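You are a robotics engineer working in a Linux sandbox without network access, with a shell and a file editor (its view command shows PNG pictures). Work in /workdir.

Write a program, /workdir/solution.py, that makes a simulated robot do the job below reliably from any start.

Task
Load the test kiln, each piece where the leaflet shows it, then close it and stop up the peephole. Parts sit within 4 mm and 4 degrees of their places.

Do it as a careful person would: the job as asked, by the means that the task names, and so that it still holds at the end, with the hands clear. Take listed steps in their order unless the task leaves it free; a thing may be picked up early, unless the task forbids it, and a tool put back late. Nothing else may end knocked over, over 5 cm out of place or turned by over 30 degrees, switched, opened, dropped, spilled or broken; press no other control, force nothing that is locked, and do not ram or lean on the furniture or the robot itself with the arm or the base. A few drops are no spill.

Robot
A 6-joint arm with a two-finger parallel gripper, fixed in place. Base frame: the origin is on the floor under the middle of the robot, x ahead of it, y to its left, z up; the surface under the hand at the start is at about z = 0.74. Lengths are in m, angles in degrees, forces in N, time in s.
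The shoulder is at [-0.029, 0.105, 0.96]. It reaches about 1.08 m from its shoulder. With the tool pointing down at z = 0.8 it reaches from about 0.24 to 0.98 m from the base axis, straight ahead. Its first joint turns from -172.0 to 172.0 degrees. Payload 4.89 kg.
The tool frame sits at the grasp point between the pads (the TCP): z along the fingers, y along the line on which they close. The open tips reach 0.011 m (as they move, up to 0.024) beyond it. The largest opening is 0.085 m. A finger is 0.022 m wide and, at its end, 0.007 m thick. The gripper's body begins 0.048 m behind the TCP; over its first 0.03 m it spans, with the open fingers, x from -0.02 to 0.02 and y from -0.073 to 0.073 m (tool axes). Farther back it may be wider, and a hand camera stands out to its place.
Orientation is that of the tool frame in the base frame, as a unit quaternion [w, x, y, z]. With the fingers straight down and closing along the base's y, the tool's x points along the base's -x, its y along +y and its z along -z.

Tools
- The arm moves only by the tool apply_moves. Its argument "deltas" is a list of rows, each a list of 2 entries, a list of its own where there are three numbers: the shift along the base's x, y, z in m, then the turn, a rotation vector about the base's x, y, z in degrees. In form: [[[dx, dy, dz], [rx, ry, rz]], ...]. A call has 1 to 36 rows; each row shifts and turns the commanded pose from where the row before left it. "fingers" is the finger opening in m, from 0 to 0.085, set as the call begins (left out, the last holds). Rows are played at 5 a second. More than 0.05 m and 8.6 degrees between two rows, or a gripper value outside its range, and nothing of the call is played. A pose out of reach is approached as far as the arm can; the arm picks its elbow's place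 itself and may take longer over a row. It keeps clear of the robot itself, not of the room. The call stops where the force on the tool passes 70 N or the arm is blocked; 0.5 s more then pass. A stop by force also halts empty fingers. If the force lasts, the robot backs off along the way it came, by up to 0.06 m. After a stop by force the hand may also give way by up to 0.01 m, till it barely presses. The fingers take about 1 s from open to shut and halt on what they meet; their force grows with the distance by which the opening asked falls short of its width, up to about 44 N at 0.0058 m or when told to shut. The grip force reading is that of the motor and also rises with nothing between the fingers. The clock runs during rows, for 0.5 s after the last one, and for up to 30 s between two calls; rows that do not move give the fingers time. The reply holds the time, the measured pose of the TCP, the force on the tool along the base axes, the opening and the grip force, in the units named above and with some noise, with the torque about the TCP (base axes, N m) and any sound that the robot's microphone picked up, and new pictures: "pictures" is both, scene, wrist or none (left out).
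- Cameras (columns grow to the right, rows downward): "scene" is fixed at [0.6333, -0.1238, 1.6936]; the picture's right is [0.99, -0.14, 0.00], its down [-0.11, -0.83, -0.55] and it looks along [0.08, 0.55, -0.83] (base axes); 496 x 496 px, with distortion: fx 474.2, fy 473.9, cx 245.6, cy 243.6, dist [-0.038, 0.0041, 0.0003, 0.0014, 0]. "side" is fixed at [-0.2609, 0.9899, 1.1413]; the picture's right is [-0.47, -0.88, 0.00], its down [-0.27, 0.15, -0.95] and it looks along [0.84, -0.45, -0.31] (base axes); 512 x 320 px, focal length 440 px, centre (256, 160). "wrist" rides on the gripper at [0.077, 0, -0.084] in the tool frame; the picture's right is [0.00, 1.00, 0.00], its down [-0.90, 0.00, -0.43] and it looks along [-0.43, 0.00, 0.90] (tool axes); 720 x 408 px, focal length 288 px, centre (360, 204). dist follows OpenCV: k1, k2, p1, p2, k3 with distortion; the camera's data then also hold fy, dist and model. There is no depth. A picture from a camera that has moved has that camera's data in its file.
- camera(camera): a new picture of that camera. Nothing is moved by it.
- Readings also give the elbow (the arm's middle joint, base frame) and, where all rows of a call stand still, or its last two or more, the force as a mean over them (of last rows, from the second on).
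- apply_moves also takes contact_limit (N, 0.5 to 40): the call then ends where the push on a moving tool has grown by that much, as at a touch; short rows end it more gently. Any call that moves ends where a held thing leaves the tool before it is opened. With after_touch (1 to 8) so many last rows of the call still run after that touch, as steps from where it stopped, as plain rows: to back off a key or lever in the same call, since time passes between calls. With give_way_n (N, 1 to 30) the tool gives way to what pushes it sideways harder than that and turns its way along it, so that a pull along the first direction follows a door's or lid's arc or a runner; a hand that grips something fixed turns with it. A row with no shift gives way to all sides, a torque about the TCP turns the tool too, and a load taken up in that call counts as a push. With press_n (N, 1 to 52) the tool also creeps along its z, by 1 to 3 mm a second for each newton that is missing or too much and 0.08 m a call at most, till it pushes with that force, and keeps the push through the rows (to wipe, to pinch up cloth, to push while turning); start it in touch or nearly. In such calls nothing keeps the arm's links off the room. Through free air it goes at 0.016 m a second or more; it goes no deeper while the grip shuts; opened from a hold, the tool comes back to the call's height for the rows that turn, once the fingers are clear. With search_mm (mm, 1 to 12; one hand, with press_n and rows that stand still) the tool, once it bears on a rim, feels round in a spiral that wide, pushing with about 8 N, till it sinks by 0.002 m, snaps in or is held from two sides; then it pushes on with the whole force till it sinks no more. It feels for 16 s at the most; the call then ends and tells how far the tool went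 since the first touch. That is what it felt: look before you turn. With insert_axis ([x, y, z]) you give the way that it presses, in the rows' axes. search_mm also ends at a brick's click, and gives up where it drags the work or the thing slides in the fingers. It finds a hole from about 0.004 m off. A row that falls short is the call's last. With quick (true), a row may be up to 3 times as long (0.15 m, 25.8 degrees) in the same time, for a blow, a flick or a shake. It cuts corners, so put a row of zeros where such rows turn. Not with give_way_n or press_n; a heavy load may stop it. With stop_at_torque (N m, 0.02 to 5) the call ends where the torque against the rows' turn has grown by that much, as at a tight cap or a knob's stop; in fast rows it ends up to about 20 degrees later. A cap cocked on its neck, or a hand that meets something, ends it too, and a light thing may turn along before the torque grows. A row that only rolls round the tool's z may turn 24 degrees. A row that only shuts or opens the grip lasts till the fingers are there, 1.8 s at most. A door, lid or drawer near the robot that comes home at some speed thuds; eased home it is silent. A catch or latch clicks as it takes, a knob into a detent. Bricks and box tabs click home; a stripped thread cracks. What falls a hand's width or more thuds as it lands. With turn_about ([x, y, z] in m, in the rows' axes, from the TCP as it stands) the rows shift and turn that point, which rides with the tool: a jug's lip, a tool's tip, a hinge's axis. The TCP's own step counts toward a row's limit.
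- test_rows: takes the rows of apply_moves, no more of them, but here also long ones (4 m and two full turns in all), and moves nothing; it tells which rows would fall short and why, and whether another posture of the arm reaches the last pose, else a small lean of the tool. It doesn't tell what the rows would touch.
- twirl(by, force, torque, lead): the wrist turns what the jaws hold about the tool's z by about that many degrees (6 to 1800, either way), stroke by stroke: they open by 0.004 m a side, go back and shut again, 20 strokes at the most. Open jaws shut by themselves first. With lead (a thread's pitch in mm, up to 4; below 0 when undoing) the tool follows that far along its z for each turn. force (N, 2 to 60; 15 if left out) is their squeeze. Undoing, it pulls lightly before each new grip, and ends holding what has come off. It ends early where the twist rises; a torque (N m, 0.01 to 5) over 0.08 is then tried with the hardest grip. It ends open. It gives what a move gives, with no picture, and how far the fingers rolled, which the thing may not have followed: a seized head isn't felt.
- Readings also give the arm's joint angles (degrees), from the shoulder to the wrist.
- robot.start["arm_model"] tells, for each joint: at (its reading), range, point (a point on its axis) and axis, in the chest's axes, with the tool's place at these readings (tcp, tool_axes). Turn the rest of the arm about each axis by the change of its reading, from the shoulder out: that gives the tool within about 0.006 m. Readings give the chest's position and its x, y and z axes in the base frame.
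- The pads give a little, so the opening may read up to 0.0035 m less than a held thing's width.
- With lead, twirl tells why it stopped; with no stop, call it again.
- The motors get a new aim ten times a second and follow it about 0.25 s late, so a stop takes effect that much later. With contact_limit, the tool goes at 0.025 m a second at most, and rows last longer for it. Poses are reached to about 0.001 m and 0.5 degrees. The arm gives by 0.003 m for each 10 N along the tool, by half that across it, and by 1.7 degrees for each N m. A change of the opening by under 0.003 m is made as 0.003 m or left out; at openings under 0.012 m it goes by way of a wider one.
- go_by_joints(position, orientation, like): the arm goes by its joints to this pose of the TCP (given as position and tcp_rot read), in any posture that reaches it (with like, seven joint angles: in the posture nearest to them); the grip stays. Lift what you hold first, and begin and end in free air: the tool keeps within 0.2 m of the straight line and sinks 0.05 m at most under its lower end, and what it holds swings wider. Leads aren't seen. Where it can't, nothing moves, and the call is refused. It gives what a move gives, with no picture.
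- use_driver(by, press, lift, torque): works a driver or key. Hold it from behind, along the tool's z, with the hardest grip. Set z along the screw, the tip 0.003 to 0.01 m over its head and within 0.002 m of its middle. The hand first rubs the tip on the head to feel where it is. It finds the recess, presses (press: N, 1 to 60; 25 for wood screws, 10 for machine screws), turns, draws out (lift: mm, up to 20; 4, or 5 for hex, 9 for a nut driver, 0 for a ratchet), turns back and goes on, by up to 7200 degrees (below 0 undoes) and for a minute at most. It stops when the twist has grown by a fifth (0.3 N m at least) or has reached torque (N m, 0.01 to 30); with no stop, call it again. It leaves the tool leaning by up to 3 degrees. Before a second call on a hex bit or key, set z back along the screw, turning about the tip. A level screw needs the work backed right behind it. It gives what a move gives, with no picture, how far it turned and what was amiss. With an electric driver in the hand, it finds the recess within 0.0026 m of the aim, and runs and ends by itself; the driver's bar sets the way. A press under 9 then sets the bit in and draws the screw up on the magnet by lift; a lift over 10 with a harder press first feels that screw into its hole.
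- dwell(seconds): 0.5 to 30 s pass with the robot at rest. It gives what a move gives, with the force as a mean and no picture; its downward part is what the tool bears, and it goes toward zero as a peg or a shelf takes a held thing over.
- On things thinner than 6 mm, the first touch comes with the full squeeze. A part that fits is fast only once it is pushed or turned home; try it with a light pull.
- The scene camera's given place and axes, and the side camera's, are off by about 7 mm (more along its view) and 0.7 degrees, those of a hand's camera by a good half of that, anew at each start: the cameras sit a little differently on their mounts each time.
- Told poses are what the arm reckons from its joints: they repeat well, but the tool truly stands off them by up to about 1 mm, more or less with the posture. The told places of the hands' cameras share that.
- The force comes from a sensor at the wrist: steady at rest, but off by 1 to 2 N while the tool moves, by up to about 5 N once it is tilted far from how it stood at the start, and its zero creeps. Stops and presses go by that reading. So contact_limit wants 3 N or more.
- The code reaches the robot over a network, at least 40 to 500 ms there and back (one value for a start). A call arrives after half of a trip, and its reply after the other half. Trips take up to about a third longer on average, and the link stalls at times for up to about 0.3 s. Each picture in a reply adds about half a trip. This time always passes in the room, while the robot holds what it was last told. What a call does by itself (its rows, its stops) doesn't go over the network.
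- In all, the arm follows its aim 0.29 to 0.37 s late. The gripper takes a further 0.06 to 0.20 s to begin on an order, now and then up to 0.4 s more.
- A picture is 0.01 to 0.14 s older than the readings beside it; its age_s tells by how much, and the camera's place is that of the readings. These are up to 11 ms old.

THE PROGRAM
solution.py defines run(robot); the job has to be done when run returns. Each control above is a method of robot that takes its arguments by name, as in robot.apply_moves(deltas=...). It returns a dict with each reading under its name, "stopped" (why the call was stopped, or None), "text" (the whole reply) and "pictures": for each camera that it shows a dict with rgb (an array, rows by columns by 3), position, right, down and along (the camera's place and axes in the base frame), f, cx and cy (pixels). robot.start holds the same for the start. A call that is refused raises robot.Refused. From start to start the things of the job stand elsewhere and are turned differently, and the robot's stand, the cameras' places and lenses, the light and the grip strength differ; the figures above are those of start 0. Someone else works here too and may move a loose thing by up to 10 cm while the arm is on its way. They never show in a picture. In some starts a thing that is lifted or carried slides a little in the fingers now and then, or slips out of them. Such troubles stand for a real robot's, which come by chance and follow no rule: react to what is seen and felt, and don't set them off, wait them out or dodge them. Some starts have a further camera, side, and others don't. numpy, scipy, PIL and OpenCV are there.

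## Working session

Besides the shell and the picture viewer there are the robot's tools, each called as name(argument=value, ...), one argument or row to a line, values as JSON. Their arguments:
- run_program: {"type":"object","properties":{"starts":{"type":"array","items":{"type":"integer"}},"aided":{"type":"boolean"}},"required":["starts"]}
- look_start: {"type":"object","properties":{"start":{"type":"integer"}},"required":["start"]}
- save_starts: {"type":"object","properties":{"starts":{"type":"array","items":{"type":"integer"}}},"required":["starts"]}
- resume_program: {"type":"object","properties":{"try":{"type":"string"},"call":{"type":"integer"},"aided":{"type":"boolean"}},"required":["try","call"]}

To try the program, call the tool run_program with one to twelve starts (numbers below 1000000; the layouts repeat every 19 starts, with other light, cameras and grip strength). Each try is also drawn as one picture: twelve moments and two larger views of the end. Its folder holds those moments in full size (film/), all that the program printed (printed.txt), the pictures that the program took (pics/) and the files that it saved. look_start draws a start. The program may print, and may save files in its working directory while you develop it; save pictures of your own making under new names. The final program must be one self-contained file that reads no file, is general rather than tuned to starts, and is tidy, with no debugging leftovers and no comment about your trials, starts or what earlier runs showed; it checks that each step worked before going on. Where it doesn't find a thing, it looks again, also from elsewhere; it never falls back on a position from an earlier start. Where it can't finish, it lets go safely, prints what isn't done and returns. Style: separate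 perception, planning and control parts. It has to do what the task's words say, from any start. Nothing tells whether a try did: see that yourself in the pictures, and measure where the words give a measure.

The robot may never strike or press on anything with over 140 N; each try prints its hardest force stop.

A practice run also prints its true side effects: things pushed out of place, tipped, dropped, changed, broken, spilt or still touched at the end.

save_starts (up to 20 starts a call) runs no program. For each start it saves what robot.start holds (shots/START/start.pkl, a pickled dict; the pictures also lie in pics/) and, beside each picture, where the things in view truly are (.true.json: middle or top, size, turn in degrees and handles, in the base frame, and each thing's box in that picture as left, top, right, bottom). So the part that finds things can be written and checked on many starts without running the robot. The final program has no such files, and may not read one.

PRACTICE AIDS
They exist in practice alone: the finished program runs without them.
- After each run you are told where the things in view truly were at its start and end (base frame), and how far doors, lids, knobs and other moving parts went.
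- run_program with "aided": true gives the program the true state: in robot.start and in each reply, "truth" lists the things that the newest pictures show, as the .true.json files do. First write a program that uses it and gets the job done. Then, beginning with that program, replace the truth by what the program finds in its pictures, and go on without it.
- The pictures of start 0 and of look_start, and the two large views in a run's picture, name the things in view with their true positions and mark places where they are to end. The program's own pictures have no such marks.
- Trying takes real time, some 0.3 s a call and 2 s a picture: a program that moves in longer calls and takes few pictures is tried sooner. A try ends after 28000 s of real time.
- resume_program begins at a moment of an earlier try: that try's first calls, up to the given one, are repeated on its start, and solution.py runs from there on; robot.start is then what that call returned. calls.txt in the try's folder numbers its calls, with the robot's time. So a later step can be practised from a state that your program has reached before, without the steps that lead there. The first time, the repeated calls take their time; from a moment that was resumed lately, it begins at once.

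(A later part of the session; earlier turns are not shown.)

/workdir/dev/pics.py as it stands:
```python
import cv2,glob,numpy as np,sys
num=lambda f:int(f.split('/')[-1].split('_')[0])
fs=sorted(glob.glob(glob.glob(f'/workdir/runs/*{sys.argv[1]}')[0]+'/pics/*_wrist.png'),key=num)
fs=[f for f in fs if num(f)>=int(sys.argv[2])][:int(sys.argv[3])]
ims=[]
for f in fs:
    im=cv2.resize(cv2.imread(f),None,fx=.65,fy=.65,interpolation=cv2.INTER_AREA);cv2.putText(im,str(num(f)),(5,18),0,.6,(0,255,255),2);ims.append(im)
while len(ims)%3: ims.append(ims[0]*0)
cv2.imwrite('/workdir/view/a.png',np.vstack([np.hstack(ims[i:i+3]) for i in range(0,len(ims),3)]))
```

```bash
cd /workdir && cat src/g_control.py src/a_geometry.py | head -320; python dev/pics.py 042_start288 119 12
```

```text
# ======================================================================================
# Control
# ======================================================================================

class Trouble(Exception):
    """A step went wrong in a way that another attempt may mend."""


def row_between(start, end):
    return [(end[:3, 3] - start[:3, 3]).tolist(), turn_between(start, end).tolist()]


def paced(poses, step):
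    """Poses along this way, `step` apart at most, with a soft start and a soft stop."""
    costs = [max(length(b[:3, 3] - a[:3, 3]) / step, length(turn_between(a, b)) / 7.5, 1e-6)
             for a, b in itertools.pairwise(poses)]
    marks = np.r_[0, np.cumsum(costs)]
    for count in itertools.count(1):
        speeds = np.minimum(np.minimum(np.arange(1, count + 1), np.arange(count, 0, -1)) / 3, 1)
        if speeds.sum() >= marks[-1]:
            break
    places = np.interp(np.cumsum(speeds) / speeds.sum() * marks[-1], marks, np.arange(len(poses)))
    legs = np.minimum(places.astype(int), len(poses) - 2)
    return [blend(poses[leg], poses[leg + 1], place - leg) for leg, place in zip(legs, places)]


class Arm:
    """Moves, grips and pictures.

    `aim` is the pose that the motors have been told, `idle` the force reading before the last touch.
    """

    STILL = [[0, 0, 0], [0, 0, 0]]
    MOST_ROWS = 36
    GIVE = 0.25 * MM  # for each newton

    def __init__(self, robot):
        self.robot = robot
        self.reading = robot.start
        self.aim, self.idle = self.pose, self.force
        self.lens = Lens(robot.start["pictures"]["wrist"], self.pose)

    @property
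    def pose(self):
        pose = shift(self.reading["position"])
        pose[:3, :3] = Rotation.from_quat(np.roll(self.reading["tcp_rot"], -1)).as_matrix()
        return pose

    @property
    def opening(self):
        return self.reading["gripper_width"]

    @property
    def force(self):
        return np.array(self.reading["wrist_force"])

    def call(self, rows, **options):
        """Play rows; tells whether they were stopped."""
        try:
            self.reading = self.robot.apply_moves(deltas=rows, **options)
        except self.robot.Refused as refusal:
            raise Trouble(f"a move was refused: {refusal}") from refusal
        if self.reading["stopped"]:
            self.aim = self.pose
        return bool(self.reading["stopped"])

    def play(self, poses, **options):
        """Go through poses, a row each, until the last or a stop; tells whether there was a stop."""
        rows = [row_between(a, b) for a, b in itertools.pairwise([self.aim, *poses])]
        for first in range(0, len(rows), self.MOST_ROWS):
            if self.call(rows[first:first + self.MOST_ROWS], **options):
                return True
        # The aim is drawn toward the reading, which takes out sag and drift but not every jitter.
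        self.aim = blend(poses[-1], self.pose, 0.3 if is_near(self.pose, poses[-1], 1.2 * MM, 0.8) else 1)
        return False

    def follow(self, poses, step=0.02, **options):
        """Go through the poses in free air and end precisely at the last."""
        goal = poses[-1]
        for _ in range(3):
            if self.play(paced([self.aim, *poses], step), **options):
                raise Trouble(f"a move was {self.reading['stopped'].split(';')[0]}")
            if is_near(self.pose, goal, 1.2 * MM, 0.8) or not is_near(self.pose, goal, 0.03, 10):
                break
            poses = [goal]
        if not is_near(self.pose, goal, 4 * MM, 2):
            raise Trouble("the arm did not get to its pose")

    def feel(self, goal, limit, beyond=0.0, engagement=0.0):
        """Go straight to a pose, and `beyond` it, until a touch; gives how far short the tool ends.

        The last millimetres go slowly; over an `engagement` the tool also gives way to the sides,
        so that a chamfer can guide it.
        """
        way, self.idle = unit(goal[:3, 3] - self.aim[:3, 3]), self.force
        options, step = ({"give_way_n": 1}, 0.5 * MM) if engagement else ({}, MM)

        def short():
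            return float((goal[:3, 3] - self.pose[:3, 3]) @ way)

        def advance(distance, pace, **more):
            count = int(np.ceil(distance / pace))
            poses = [shift(way * distance * (row + 1) / count) @ self.aim for row in range(count)]
            stopped = bool(poses) and self.play(poses, contact_limit=limit, **more)
            return stopped or (self.idle - self.force) @ way > 0.7 * limit

        touched = advance(short() - engagement - 4 * MM, 5 * MM)
        for _ in range(4):
            if not touched and short() + beyond > MM:
                touched = advance(min(short() + beyond, self.MOST_ROWS * step), step, **options)
        if "left the tool" in (self.reading["stopped"] or ""):
            raise Trouble("the piece has slipped out")
        return short()

    def feel_round(self, way):
        """Press along a direction and feel round for a hole."""
        self.call([self.STILL] * 2, press_n=6, search_mm=5, insert_axis=unit(way).tolist())
        self.aim = self.pose

    def ease(self, planned, pivot):
        """Turn the hand about a point to its planned orientation, and shift it till little pushes on it."""
        self.play([turn(turn_between(self.pose, planned), pivot) @ self.aim] * 3)
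        for _ in range(3):
            push = self.force - self.idle
            if length(push) > 0.8:
                self.play([shift(self.GIVE * push) @ self.aim] * 3)

    def set_fingers(self, opening):
        self.call([self.STILL] * 4, fingers=float(opening))

    def look(self):
        self.call([self.STILL], pictures="wrist")
        return View(self.reading["pictures"]["wrist"], self.lens, self.pose, self.opening)
"""Load the test kiln as its leaflet shows, close it and stop up the peephole.

The file has five parts: geometry, the catalogue of things, perception, planning and control.
Poses are 4 x 4 matrices in the robot's base frame; lengths are in m and angles in degrees.
"""
import contextlib
import copy
import functools
import itertools
from collections import Counter, namedtuple

import cv2
import numpy as np
from scipy.spatial import ConvexHull
from scipy.spatial.transform import Rotation

# ======================================================================================
# Geometry
# ======================================================================================

MM = 0.001
X, Y, Z = np.eye(3)


def shift(vector):
    """The pose that only shifts."""
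    pose = np.eye(4)
    pose[:3, 3] = vector
    return pose


def turn(vector, about=(0.0, 0.0, 0.0)):
    """The pose that turns by a rotation vector about a point."""
    pose = np.eye(4)
    pose[:3, :3] = cv2.Rodrigues(np.radians(np.asarray(vector, float)))[0]
    pose[:3, 3] = about - pose[:3, :3] @ about
    return pose


def standing_at(x, y, z, yaw):
    return shift((x, y, z)) @ turn(yaw * Z)


def inverse(pose):
    result = np.eye(4)
    result[:3, :3] = pose[:3, :3].T
    result[:3, 3] = -pose[:3, :3].T @ pose[:3, 3]
    return result


def apply(pose, points):
    return np.asarray(points) @ pose[:3, :3].T + pose[:3, 3]


def turn_between(start, end):
    """The rotation vector, in base axes, that takes one orientation to another."""
    return Rotation.from_matrix(end[:3, :3] @ start[:3, :3].T).as_rotvec(degrees=True)


def is_near(first, second, distance, angle):
    return length(first[:3, 3] - second[:3, 3]) < distance and length(turn_between(first, second)) < angle


def blend(start, end, share):
    """The pose part way along the straight move from start to end."""
    pose = turn(turn_between(start, end) * share, start[:3, 3]) @ start
    return shift((end[:3, 3] - start[:3, 3]) * share) @ pose


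def length(vector):
    return float(np.linalg.norm(vector))


def unit(vectors):
    return vectors / (np.linalg.norm(vectors, axis=-1, keepdims=True) + 1e-12)


def bearing(vector):
    return float(np.degrees(np.arctan2(vector[1], vector[0])))


def angle_between(first, second):
    return float(np.degrees(np.arccos(np.clip(unit(first) @ unit(second), -1, 1))))


def wrap(angle, period=360):
    """The angle nearest to zero that differs from this one by whole periods."""
    return (angle + period / 2) % period - period / 2


def level_grid(half_x, half_y, cell, z=0.0):
    """Points on a level, in rows along x."""
    x, y = (np.arange(-round(half / cell), round(half / cell) + 1) * cell for half in (half_x, half_y))
    return np.stack(np.broadcast_arrays(x, y[:, None], z), axis=-1)


def box(x, y, z, top=None):
    """Corners of a box from three (low, high) spans in mm; `top` narrows its upper face."""
    faces = ((x, y, z[0]), (*(top or (x, y)), z[1]))
    return MM * np.array([(a, b, c) for xs, ys, c in faces for a in xs for b in ys], float)


def span(size, middle=0.0):
    return middle - size / 2, middle + size / 2


def lathe(profile, sides=36):
    """Corners of a round body about z from (radius, height) pairs in mm."""
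    angles = np.arange(sides) * 2 * np.pi / sides
    return MM * np.vstack([np.c_[r * np.cos(angles), r * np.sin(angles), np.full(sides, z)]
                           for r, z in profile])


def circle(radius, x, y, z):
    return lathe([(radius, z)]) + MM * np.array([x, y, 0])


def rectangle(x, y, z):
    return box(x, y, (z, z))[[0, 1, 3, 2]]


def along_segment(start, end, spacing):
    count = max(1, round(length(end - start) / spacing))
    return start + np.outer((np.arange(count) + 0.5) / count, end - start)


class Solid:
    """A convex body."""

    def __init__(self, corners):
        self.corners = corners
        self.low, self.high = corners.min(axis=0), corners.max(axis=0)
        self.hull = ConvexHull(corners)
        self.planes = np.unique(self.hull.equations.round(6), axis=0)

    def distance(self, points):
        """About how far points lie outside (negative: inside)."""
        return (points @ self.planes[:, :3].T + self.planes[:, 3]).max(axis=-1)

    def hides(self, points, eye, margin):
        """Which sight lines from points to the eye pass through the body, grown by margin."""
        outside = points @ self.planes[:, :3].T + self.planes[:, 3] - margin
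        rate = (eye - points) @ self.planes[:, :3].T
        cross = -outside / np.where(np.abs(rate) < 1e-12, 1e-12, rate)
        enter = np.where(rate < 0, cross, 0).max(axis=1, initial=0)
        leave = np.where(rate >= 0, cross, 1).min(axis=1, initial=1)
        return enter < leave

    def edges(self):
        """Each edge as its two ends and the normals of the two faces that meet there."""
        normals = self.hull.equations[:, :3]
        for face, neighbours in enumerate(self.hull.neighbors):
            for corner, other in enumerate(neighbours):
                if other > face and normals[face] @ normals[other] < 0.99999:
                    ends = self.corners[np.delete(self.hull.simplices[face], corner)]
                    yield ends[0], ends[1], normals[face], normals[other]

    def surface(self, spacing):
        """Points spread over the surface, corners and edges included, with their normals."""
        points, normals = [], []
        for triangle, plane in zip(self.corners[self.hull.simplices], self.hull.equations):
            sides = np.linalg.norm(triangle - np.roll(triangle, 1, axis=0), axis=1)
            count = int(np.ceil(2 * sides.max() / spacing))
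            mix = np.array([(i, j, count - i - j) for i in range(count + 1)
                            for j in range(count + 1 - i)]) / count
            points.append(mix @ triangle)
            normals.append(np.tile(plane[:3], (len(mix), 1)))
        points, normals = np.vstack(points), np.vstack(normals)
        keep = np.unique(np.floor(points / spacing + 0.25), axis=0, return_index=True)[1]
        return points[keep], normals[keep]
```

View /workdir/view/a.png

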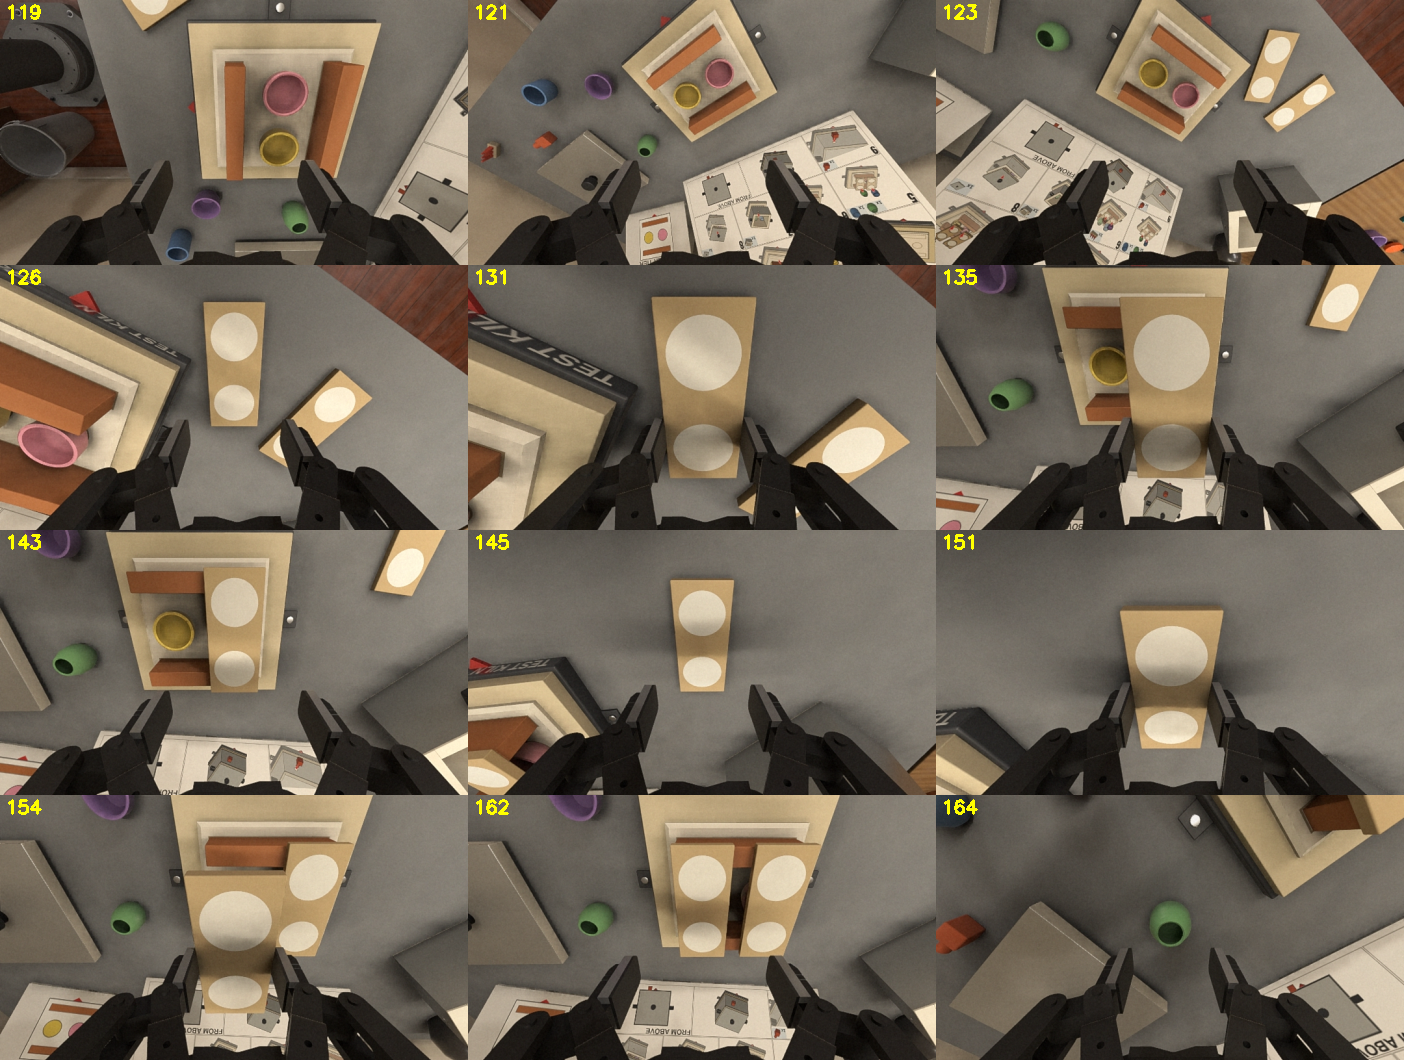

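```bash
cd /workdir && python dev/pics.py 042_start288 164 9; sed -n 160,178p runs/042_start288/calls.txt
```

```text
160 456.7 s apply_moves
161 458.0 s apply_moves
162 460.9 s apply_moves
163 462.2 s apply_moves
164 466.0 s apply_moves
165 467.4 s apply_moves
166 471.2 s apply_moves
167 472.6 s apply_moves
168 475.4 s apply_moves
169 476.7 s apply_moves
170 479.9 s apply_moves
171 481.2 s apply_moves
172 486.1 s apply_moves
173 487.4 s apply_moves
174 491.1 s apply_moves
175 492.5 s apply_moves
176 496.5 s apply_moves
177 497.8 s apply_moves
178 501.0 s apply_moves
```

View /workdir/view/a.png

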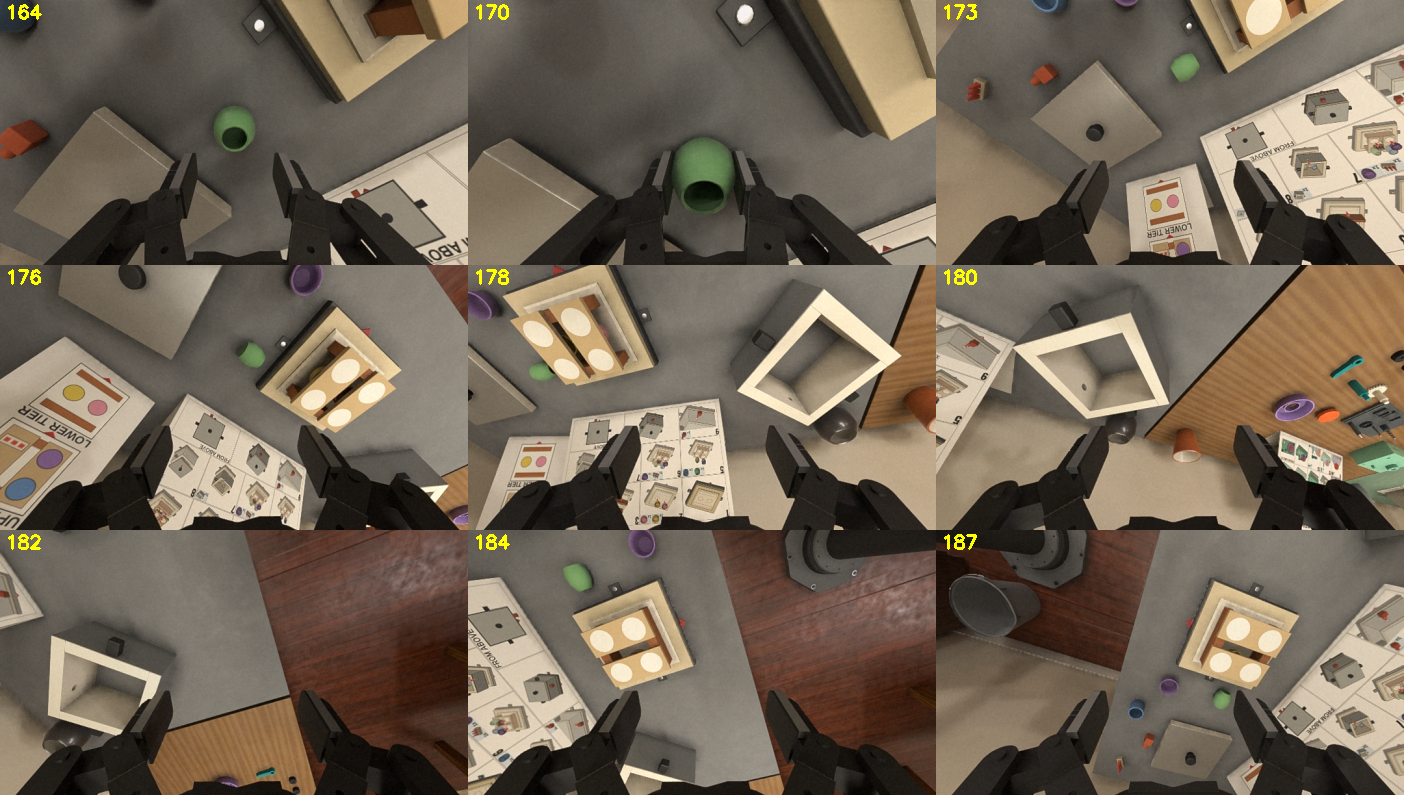

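```bash
cd /workdir && ls runs | grep -c start; grep -H -i -E "left the tool|slipped" runs/*/printed.txt | sed 's#runs/##; s#/printed.txt##' | cut -c1-110 | head -70
```

```text
185
010_start7:shelf: a move was stopped in row 6: the held thing left the tool; the commanded pose is now the mea
014_start9:prop: a move was stopped in row 6: the held thing left the tool
016_start23:wall section: a move was stopped in row 6: the held thing left the tool
016_start24:cone pack: a move was stopped in row 6: the held thing left the tool
023_start41:lid: a move was stopped in row 6: the held thing left the tool
023_start41:lid: a move was stopped in row 6: the held thing left the tool
027_start103:shelf: a move was stopped in row 6: the held thing left the tool
027_start104:prop: a move was stopped in row 5: the held thing left the tool
027_start111:shelf: a move was stopped in row 6: the held thing left the tool
027_start111:lid: a move was stopped in row 6: the held thing left the tool
029_start201:prop: a move was stopped in row 6: the held thing left the tool
029_start202:prop: a move was stopped in row 6: the held thing left the tool
029_start205:shelf: a move was stopped in row 11: the held thing left the tool
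029_start205:shelf: a move was stopped in row 6: the held thing left the tool
029_start205:shelf: a move was stopped in row 6: the held thing left the tool
031_start205:prop: a move was stopped in row 6: the held thing left the tool
031_start213:prop: a move was stopped in row 6: the held thing left the tool
031_start213:prop: a move was stopped in row 6: the held thing left the tool
031_start220:shelf: a move was stopped in row 6: the held thing left the tool
031_start220:shelf: a move was stopped in row 6: the held thing left the tool
031_start220:shelf: a move was stopped in row 5: the held thing left the tool
031_start220:shelf: a move was stopped in row 6: the held thing left the tool
031_start220:shelf: a move was stopped in row 23: the held thing left the tool
032_start221:prop: a move was stopped in row 5: the held thing left the tool
032_start221:prop: a move was stopped in row 6: the held thing left the tool
033_start226:prop: a move was stopped in row 5: the held thing left the tool
035_start234:lid: a move was stopped in row 6: the held thing left the tool
035_start237:shelf: a move was stopped in row 6: the held thing left the tool
035_start240:prop: a move was stopped in row 5: the held thing left the tool
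037_start253:shelf: a move was stopped in row 6: the held thing left the tool
040_start276:shelf: a move was stopped in row 6: the held thing left the tool
042_start286:prop: a move was stopped in row 6: the held thing left the tool
042_start288:green vase: a move was stopped in row 6: the held thing left the tool
042_start289:shelf: a move was stopped in row 6: the held thing left the tool
```

```bash
cd /workdir && cat dev/sabotage.py dev/mkexp.py dev/lib.py dev/hook.py dev/build.sh dev/final.sh dev/t67.py | head -260
```

```text
# ---- dev only: topple the first prop, the second prop and the cone pack once, to practise the recovery
_put = Loader.put
_done = set()
def _toppling_put(self, target, engagement=0.0):
    shape, step = self.hold.thing.shape, self.scene.next_step()
    if shape in FALLS and step.shape is shape and step not in _done:
        _done.add(step)
        thing = self.hold.thing.moved(self.arm.pose)
        way = unit((self.scene.kiln.middle - thing.middle) * (1, 1, 0)) * 0.02
        poses = [shift(way) @ turn(s * (55 if shape is PROP else 60) * thing.pose[:3, 0], thing.middle) @ self.arm.aim for s in (1, -1)]
        poses.sort(key=lambda p: -(p[:3, 2] @ self.scene.kiln.pose[:3, 1]))
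        for pose in poses:
            if self.kinematics.reaches(pose) and clearance(self.planner.body(pose, 0.06), self.scene.things) > 0.005 and self.planner.body(pose, 0.06)[:, 2].min() > self.scene.level + 0.01:
                self.arm.follow([pose]); self.arm.set_fingers(0.07); self.arm.follow([shift(0.06 * Z) @ pose]); self.arm.set_fingers(0.0)
                raise Trouble("toppled for practice")
    if shape is BOWL: _put(self, target); raise Trouble("enough") from setattr(self, "MOST_ATTEMPTS", 0)
    _put(self, target, engagement)
Loader.put = _toppling_put
# python dev/mkexp.py RUN CALL exp.py : solution.py = sources + state of that run at that call + the experiment
exec(open('/workdir/dev/lib.py').read())
R=Run(sys.argv[1]);call=int(sys.argv[2]);T=[[t.shape.name,t.pose] for t in R.scene];held=None
for n in R.notes:
    if n[0]<=call and n[3] and (n[2].startswith('sight') or n[2].startswith('found') and n[1]>11):
        nm,p=n[3];same=[t for t in T if t[0]==nm];last=held if held and held[0]==nm else min(same,key=lambda t:length((t[1]-p)[:3,3]));last[1]=p;cur=last;held=None
    if n[0]<=call and n[2].startswith('hold'): held=cur
src=''.join(open(f).read() for f in sorted(glob.glob('/workdir/src/*.py')))
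src+=f'''
STATE=dict(things={[(a,p.tolist()) for a,p in T]},seat={R.lens.seat.tolist()},mount={R.mount.tolist()},grey={R.grey.tolist()},model={R.start['arm_model']},chest={R.start['chest position']})
def restore(robot):
    names={{s.name:s for s in [KILN,LEAFLET,PLAN_CARD]+[st.shape for st in STEPS]}}
    L=Loader.__new__(Loader);L.arm=Arm.__new__(Arm);a=L.arm;a.robot=robot;a.reading=robot.start;a.aim=a.pose;a.lens=Lens.__new__(Lens)
    a.lens.seat,a.lens.mount,a.lens.grey=map(np.array,(STATE['seat'],STATE['mount'],STATE['grey']))
    L.kinematics=Kinematics({{'arm_model':STATE['model'],'chest position':STATE['chest']}});T=[Thing(names[n],np.array(p)) for n,p in STATE['things']]
    L.scene=s=Scene(T[0]);s.cards=[t for t in T if t.shape in(LEAFLET,PLAN_CARD)];s.pieces=[t for t in T[1:] if t not in s.cards]
    c=np.vstack([apply(s.kiln.pose,rectangle((-500,500),(-270,150),0))])*(1,1,0);s.worktop=np.array([-.48,-.2]),np.array([.5,.2]);L.planner=Planner(L.kinematics,s);L.hold=None;L.doubts=Counter();s.ends=(-.596,.596)
    return L
def note(*a,**k): pass
'''+open(sys.argv[3]).read()
open('/workdir/solution.py','w').write(src)
import glob, pickle, json, sys, time
for _f in sorted(glob.glob('/workdir/src/*.py')): exec(compile(open(_f).read(), _f, 'exec'))
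def note(*a,**k): pass
def quat_pose(r):
    q=r['tcp_rot'];T=shift(r['position']);T[:3,:3]=Rotation.from_quat([q[1],q[2],q[3],q[0]]).as_matrix();return T
def grid(ims,n,f):
    ims=list(ims)
    while len(ims)%n: ims.append(ims[0]*0)
    cv2.imwrite(f,np.vstack([np.hstack(ims[j:j+n]) for j in range(0,len(ims),n)])[...,::-1].clip(0,255).astype(np.uint8))
def overlay(view,things,others=(),k=1,col=(0,255,255)):
    im=cv2.resize(view.image.clip(0,255).astype(np.uint8),None,fx=k,fy=k,interpolation=cv2.INTER_CUBIC)
    for t in things:
        for p in Outline(t,view,[o for o in others if o is not t]).pixels: cv2.circle(im,tuple(((p*k-.5)*16).astype(int)),9,col,-1,cv2.LINE_AA,4)
    return im
def zoom(view,thing,others=(),size=240,scale=1.5,label=''):
    c=view.project(thing.middle);k=size/2/(scale*max(thing.shape.radius,thing.shape.height/2)/view.pixel_size(thing.middle))
    M=np.array([[-k,0,size/2+k*(c[0]-.5)],[0,-k,size/2+k*(c[1]-.5)]]);im=cv2.warpAffine(view.image.clip(0,255).astype(np.uint8),M,(size,size),flags=cv2.INTER_CUBIC)
    for q in Outline(thing,view,others).pixels: cv2.circle(im,tuple(((M@[q[0]-.5,q[1]-.5,1])*16).astype(int)),10,(0,255,255),-1,cv2.LINE_AA,4)
    cv2.putText(im,label,(3,14),0,.45,(255,255,0),1);return im
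def load(run,lens=None):
    start,shots=pickle.load(open(f'/workdir/runs/{run}/log.pkl','rb'));lens=lens or Lens()
    return start,[View(s['pic'],lens,quat_pose(s['r']),s['r']['gripper_width']) for s in shots if s['cam']=='wrist']
def truth(n):
    d={}
    import os
    for f in glob.glob(f'/workdir/shots/{n%19}/pics/*.true.json'):
        for t in json.load(open(f))['things']: d[(t['name'],tuple(t['centre']))]=t
    return list(d.values())
SH={'kiln prop':PROP,'kiln shelf':SHELF,'pink unfired dish':PINK_DISH,'yellow unfired dish':YELLOW_DISH,'blue unfired cup':CUP,'green unfired vase':VASE,'purple unfired bowl':BOWL,'witness cone pack':CONE_PACK,'kiln wall section':WALL,'kiln lid':LID,'peephole bung':BUNG}
def true_things(n): return [Thing(SH[t['name']],standing_at(*t['centre'][:2],TABLE_Z,t['yaw'])) for t in truth(n) if t['name'] in SH]
def calibrated(n):
    cal=pickle.load(open('/workdir/dev/cal.pkl','rb'));start,V=load(f'007_start{n}');V[0].lens.mount=cal[n][1];return start,V,Thing(KILN,cal[n][0])
def err(t,T):
    o=min((o for o in T if o.shape is t.shape),key=lambda o:length(o.middle-t.middle),default=None)
    if o is None: return 0,0
    return length(o.middle-t.middle)/MM, wrap(bearing(t.pose[:,0])-bearing(o.pose[:,0]),t.shape.symmetry) if t.shape.symmetry else 0
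NAMES={s.name:s for s in (KILN,PINK_DISH,YELLOW_DISH,CUP,VASE,BOWL,PROP,SHELF,CONE_PACK,WALL,LID,BUNG,LEAFLET,PLAN_CARD)}
class Run:
    def __init__(s,run):
        s.dir=glob.glob(f'/workdir/runs/*{run}')[0];s.__dict__.update(pickle.load(open(s.dir+'/log.pkl','rb')));s.lens=Lens.__new__(Lens);s.lens.seat=s.__dict__.get('seat',inverse(quat_pose(s.shots[0]['r']))@Lens(s.shots[0]['pic']).seat);s.lens.mount=s.mount;s.lens.grey=s.grey
        s.files=sorted(glob.glob(s.dir+'/pics/*_wrist.png'),key=lambda f:int(f.split('/')[-1].split('_')[0]))[1:]
        s.shots=[x for x in s.shots if x['cam']=='wrist']
        sc=[n[4] for n in s.notes if n[4]];s.scene=[Thing(NAMES[a],p) for a,p in sc[0]] if sc else None
    def view(s,i):
        sh=s.shots[i];return View({**sh['pic'],'rgb':cv2.imread(s.files[i])[...,::-1]},s.lens,quat_pose(sh['r']),sh['r']['gripper_width'])
    def things(s,i): return [Thing(NAMES[n[3][0]],n[3][1]) for n in s.notes if n[1]==i and n[3]]
def topview(k,things,extra=(),s=700):
    im=np.full((int(.7*s),int(1.3*s),3),255,np.uint8);f=lambda P:np.int32((apply(inverse(k.pose),P)[:,:2]*(1,-1)+(.65,.38))*s)
    for t in things:
        for so in t.shape.bulk: cv2.polylines(im,[cv2.convexHull(f(apply(t.pose,so.corners)))],True,(0,0,0),1,cv2.LINE_AA)
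    for P in extra:
        for q in f(P): cv2.circle(im,tuple(map(int,q)),1,(255,0,0),-1)
    return im
def state(R,call):
    """Scene as believed at a call of a run (roughly: pieces in the hand stay where they were taken)."""
    T=list(R.scene);held=cur=None
    for n,i,t,th,_ in R.notes:
        if n>call: break
        if th and (t.startswith('sight') or t.startswith('found') and i>11):
            q=Thing(NAMES[th[0]],th[1])
            if not any(o.shape is q.shape for o in T): T.append(q)
            old=held if held and held.shape is q.shape else min((o for o in T if o.shape is q.shape),key=lambda o:length(o.middle-q.middle))
            T[T.index(old)]=cur=q;held=None
        if t.startswith('hold'): held=cur
    sc=Scene(T[0]);sc.cards=[t for t in T if t.shape in(LEAFLET,PLAN_CARD)];sc.pieces=[t for t in T[1:] if t not in sc.cards];sc.ends=(-.596,.596)
    c=np.vstack([t.corners for t in R.scene if t.shape not in(LEAFLET,PLAN_CARD)]);c=apply(inverse(sc.kiln.pose),c)[:,:2];sc.worktop=c.min(0),c.max(0)
    return sc,Planner(Kinematics(R.start),sc),held

# ---- dev hook
import pickle, traceback, time
_notes = []
def note(*a, thing=None, scene=None):
    _notes.append((_L.n, len(_L.shots) - 1, ' '.join(map(str, a)), thing and (thing.shape.name, thing.pose), scene and [(t.shape.name, t.pose) for t in scene.things]))
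class _Log:
    def __init__(s, robot): s._r = robot; s.start = robot.start; s.Refused = robot.Refused; s.shots = []; s.last = robot.start; s.n = 0; s.calls = []
    def __getattr__(s, name):
        f = getattr(s._r, name)
        def call(**kw):
            r = f(**kw); s.n += 1
            if 'position' in r: s.last = r
            s.calls.append((s.n, name, kw, {k: v for k, v in r.items() if k != 'pictures'}))
            if r.get('stopped') and 'contact_limit' not in kw or 'sound' in r: note('!!', r.get('stopped'), r.get('sound'))
            for cam, p in (r.get('pictures') or {}).items():
                s.shots.append(dict(cam=cam, pic=p, n=s.n, r={k: s.last[k] for k in ('position', 'tcp_rot', 'gripper_width', 't')}, truth=r.get('truth')))
            return r
        return call
_run = run
_print = print
def print(*a): note('PRINT', *a); _print(*a)
_Arm_init = Arm.__init__
def _init(self, robot): _Arm_init(self, robot); _L.lens = self.lens
Arm.__init__ = _init
def run(robot):
    global _L
    _L = _Log(robot); t0 = time.process_time()
    try: _run(_L)
    except Exception: note(traceback.format_exc()); _print(traceback.format_exc()[-400:])
    finally:
        note('cpu', round(time.process_time() - t0), 'sim', _L.last['t'], 'pictures', len(_L.shots))
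        for s in _L.shots: s['pic'] = {**s['pic'], 'rgb': None}
        pickle.dump(dict(start={k: v for k, v in robot.start.items() if k != 'pictures'}, shots=_L.shots, notes=_notes, calls=_L.calls, mount=_L.lens.mount, seat=_L.lens.seat, grey=_L.lens.grey), open('log.pkl', 'wb'))
        open('notes.txt', 'w').write('\n'.join(f'{n} p{i} {t}' for n, i, t, _, _ in _notes) + '\n')
#!/bin/sh
cd /workdir && cat src/*.py dev/hook.py > solution.py && python -c "import solution" && rm -rf __pycache__
#!/bin/sh
# the final file: the sources without note() lines
cd /workdir && cat src/*.py | grep -v '^ *note(' > solution.py && python -c "import solution" && rm -rf __pycache__
exec(open('/workdir/dev/lib.py').read())
R8=Run('038_start264')
def view(run,k):
    j=json.load(open(f'/workdir/runs/{run}/pics/{k}_wrist.json'))
    pic={**j,'rgb':cv2.imread(f'/workdir/runs/{run}/pics/{k}_wrist.png')[...,::-1]}
    tool=Lens(pic).seat@inverse(R8.lens.seat);return View(pic,R8.lens,tool,.022)
s8=R8.things(58)[0].moved(inverse(R8.view(58).tool))
R=Run('035_start240');s0=R.things(68)[-1].moved(inverse(R.view(68).tool))
print([x for x in R.shots[69]['truth'] if 'wall' in x['name']], [x for x in R.shots[68]['truth'] if 'wall' in x['name']],R.things(68)[-1].middle)
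ims=[]
for seen,v in ((s0,R.view(69)),(s8,view('037_start264',255)),(s8,view('039_start264',259))):
    b=seen.moved(v.tool);best=[]
    for down in (0,8,16,24):
      for sag in (0,4,8):
        lever=(b.middle-v.tool[:3,3])*(1,1,0)
        g=b.moved(shift(-down*MM*Z)@turn(sag*unit(np.cross(Z,lever)),v.tool[:3,3]))
        g=search(g,v,8*MM,5,plane=v.tool@turn(90*X))
        f=refine(g,[v],(),ASKEW,v.tool,reaches=(12,8,6,4,3,2,1.5));best.append((edge_support(f,v)[0],f,down,sag))
    best.sort(key=lambda e:-e[0])
    for s,f,down,sag in best[:3]:
        t=f.moved(inverse(v.tool))
        print(down,sag,round(s,2),((t.middle-seen.middle)/MM).round(1),turn_between(seen.pose,t.pose).round(1),f.middle.round(3))
    ims.append(overlay(v,[best[0][1]]))
grid(ims,2,'/workdir/view/a.png')
```

```bash
cd /workdir && cp -r src dev/src_v5 && cat dev/ed.py && cat src/e_arm.py && grep -h "found" runs/040_*/notes.txt | awk '{print $4,$5,$6}' | grep -E "dish|cup|vase|bowl" | sort | awk '{k=$1" "$2; a[k]=a[k]" "$3} END{for(k in a) print k, a[k]}'
```

```text
def sub(f,a,b):
    f='/workdir/src/'+f;import glob;f=glob.glob(f+'*')[0]
    s=open(f).read();assert s.count(a)==1,(f,a,s.count(a));open(f,'w').write(s.replace(a,b))
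def between(f,a,b,new):
    import glob;f=glob.glob('/workdir/src/'+f+'*')[0];s=open(f).read();assert s.count(a)==1,(f,a,s.count(a));i=s.index(a);j=s.index(b,i) if b else len(s);open(f,'w').write(s[:i]+new+s[j:])
# ======================================================================================
# Planning
# ======================================================================================

class Kinematics:
    """The six joints of the arm, in the posture that it starts in (elbow up, wrist outward)."""

    def __init__(self, start):
        model = start["arm_model"]
        point, axis = np.array(model["point"]), np.array(model["axis"])
        self.hub = np.array(start["chest position"]) + point[0]
        self.upper = length(np.cross(point[3] - point[1], axis[1]))
        self.fore = length(np.cross(point[4] - point[3], axis[1]))
        self.aside = (point[5] - point[0]) @ axis[1]
        self.wrist = (point[5] - point[6]) @ axis[5]
        self.hand = (np.array(model["tcp"]) - point[5]) @ axis[6]
        self.limits = np.delete(np.array(model["range"]), 2, axis=0)

    def joints(self, pose, spare=0.0):
        """The joint angles for a tool pose, or None; `spare` is the reach to keep in hand."""
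        x, z = pose[:3, 0], pose[:3, 2]
        centre = pose[:3, 3] - self.hand * z - self.hub
        radius = np.hypot(centre[0], centre[1])
        if radius < 0.3:
            return None
        pan = np.arctan2(centre[1], centre[0]) - np.arcsin(self.aside / radius)
        out, side = np.array([np.cos(pan), np.sin(pan), 0]), np.array([-np.sin(pan), np.cos(pan), 0])
        link = unit(np.cross(z, side))
        wrist = centre - self.wrist * link
        stretch = np.hypot(wrist @ out, wrist[2])
        if stretch > self.upper + self.fore - spare:
            return None
        elbow = np.arccos(min((stretch ** 2 - self.upper ** 2 - self.fore ** 2)
                              / (2 * self.upper * self.fore), 0.999))
        lift = (np.arctan2(wrist @ out, wrist[2])
                - np.arctan2(self.fore * np.sin(elbow), self.upper + self.fore * np.cos(elbow)))
        pitch = np.arctan2(-link[2], link @ out)
        roll = np.arctan2(np.cross(x, link) @ z, -link @ x)
        angles = np.degrees([pan, lift, elbow, lift + elbow - pitch, np.arccos(z @ side), roll])
        inside = (angles > self.limits[:, 0]) & (angles < self.limits[:, 1])
        return angles if inside.all() else None

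    def reaches(self, pose, spare=6 * MM):
        """Whether the pose is in reach with some stretch and some roll to spare."""
        angles = self.joints(pose, spare)
        return angles is not None and abs(angles[5]) < self.limits[5, 1] - 1000 * spare

    def forearm(self, pose):
        """Points over the forearm and the housing at its end, which stands out to the right of the hand."""
        pan, lift, elbow = self.joints(pose, -5 * MM)[:3]
        return apply(shift(self.hub) @ turn(pan * Z) @ turn(lift * Y) @ shift(self.upper * Z)
                     @ turn(elbow * Y) @ shift(self.fore * Z), FOREARM)

    def flight(self, start, end, level, tuck):
        """Tool poses that go round the arm's base, no lower than a level; None if one is out of reach.

        They stay `tuck` nearer than the farther end, and turn the way that spares the last joint.
        """
        first, last = self.joints(start, -5 * MM), self.joints(end, -5 * MM)
        spin = (last[0] - last[5]) - (first[0] - first[5])
        spin += wrap(bearing(end[:, 1]) - bearing(start[:, 1]) - spin)
        unspun = turn(-spin * Z) @ end
        places = []
        for pose, angles in ((start, first), (end, last)):
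            out = pose[:2, 3] - self.hub[:2]
            places.append(np.array([length(out), angles[0] + wrap(bearing(out) - angles[0]), pose[2, 3]]))
        farthest = max(places[0][0], places[1][0]) - tuck
        aloft = [(min(radius, farthest), pan, max(z, level)) for radius, pan, z in places]
        corners = np.array([(*places[0], 0), (*aloft[0], 0), (*aloft[1], 1), (*places[1], 1)])
        poses = [start]
        for a, b in itertools.pairwise(corners):
            count = int(np.ceil(length((b - a) * (1, np.radians(a[0]), 1, np.radians(spin) / 8)) / 0.02))
            for radius, pan, z, share in np.linspace(a, b, count + 1)[1:]:
                pose = turn(spin * share * Z) @ blend(start, unspun, share)
                pose[:3, 3] = apply(turn(pan * Z), (radius, 0, z)) + self.hub * (1, 1, 0)
                if self.joints(pose, 2 * MM) is None:
                    return None
                poses.append(pose)
        return poses


def hand_pose(place, heading, lean=0.0):
    """Fingers down and the camera facing the heading; a lean tips the fingers that way too."""
    return shift(place) @ turn(heading * Z) @ turn((180 - lean) * Y)


def viewpoint(target, heading, lean, distance):
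    """The tool pose whose camera shows the target in the part of the picture free of fingers."""
    pose = hand_pose((0, 0, 0), heading, lean)
    sight = apply(turn(14 * Y), CAMERA_ALONG)
    return shift(target - apply(pose, CAMERA_AT + distance * sight)) @ pose


yellow dish  0.76 0.76 0.8 0.81 0.81 0.82 0.82 0.83 0.84 0.85 0.85 0.88 0.88
green vase  0.66 0.68 0.7 0.7 0.72 0.72 0.73 0.75 0.76 0.78 0.78 0.79
blue cup  0.66 0.71 0.71 0.75 0.77 0.8 0.81 0.83 0.84 0.85 0.88 0.9
purple bowl  0.74 0.77 0.77 0.79 0.8 0.8 0.81 0.82 0.82 0.86 0.87 0.88
pink dish  0.74 0.76 0.78 0.79 0.81 0.81 0.82 0.82 0.83 0.84 0.87 0.89 0.91
```

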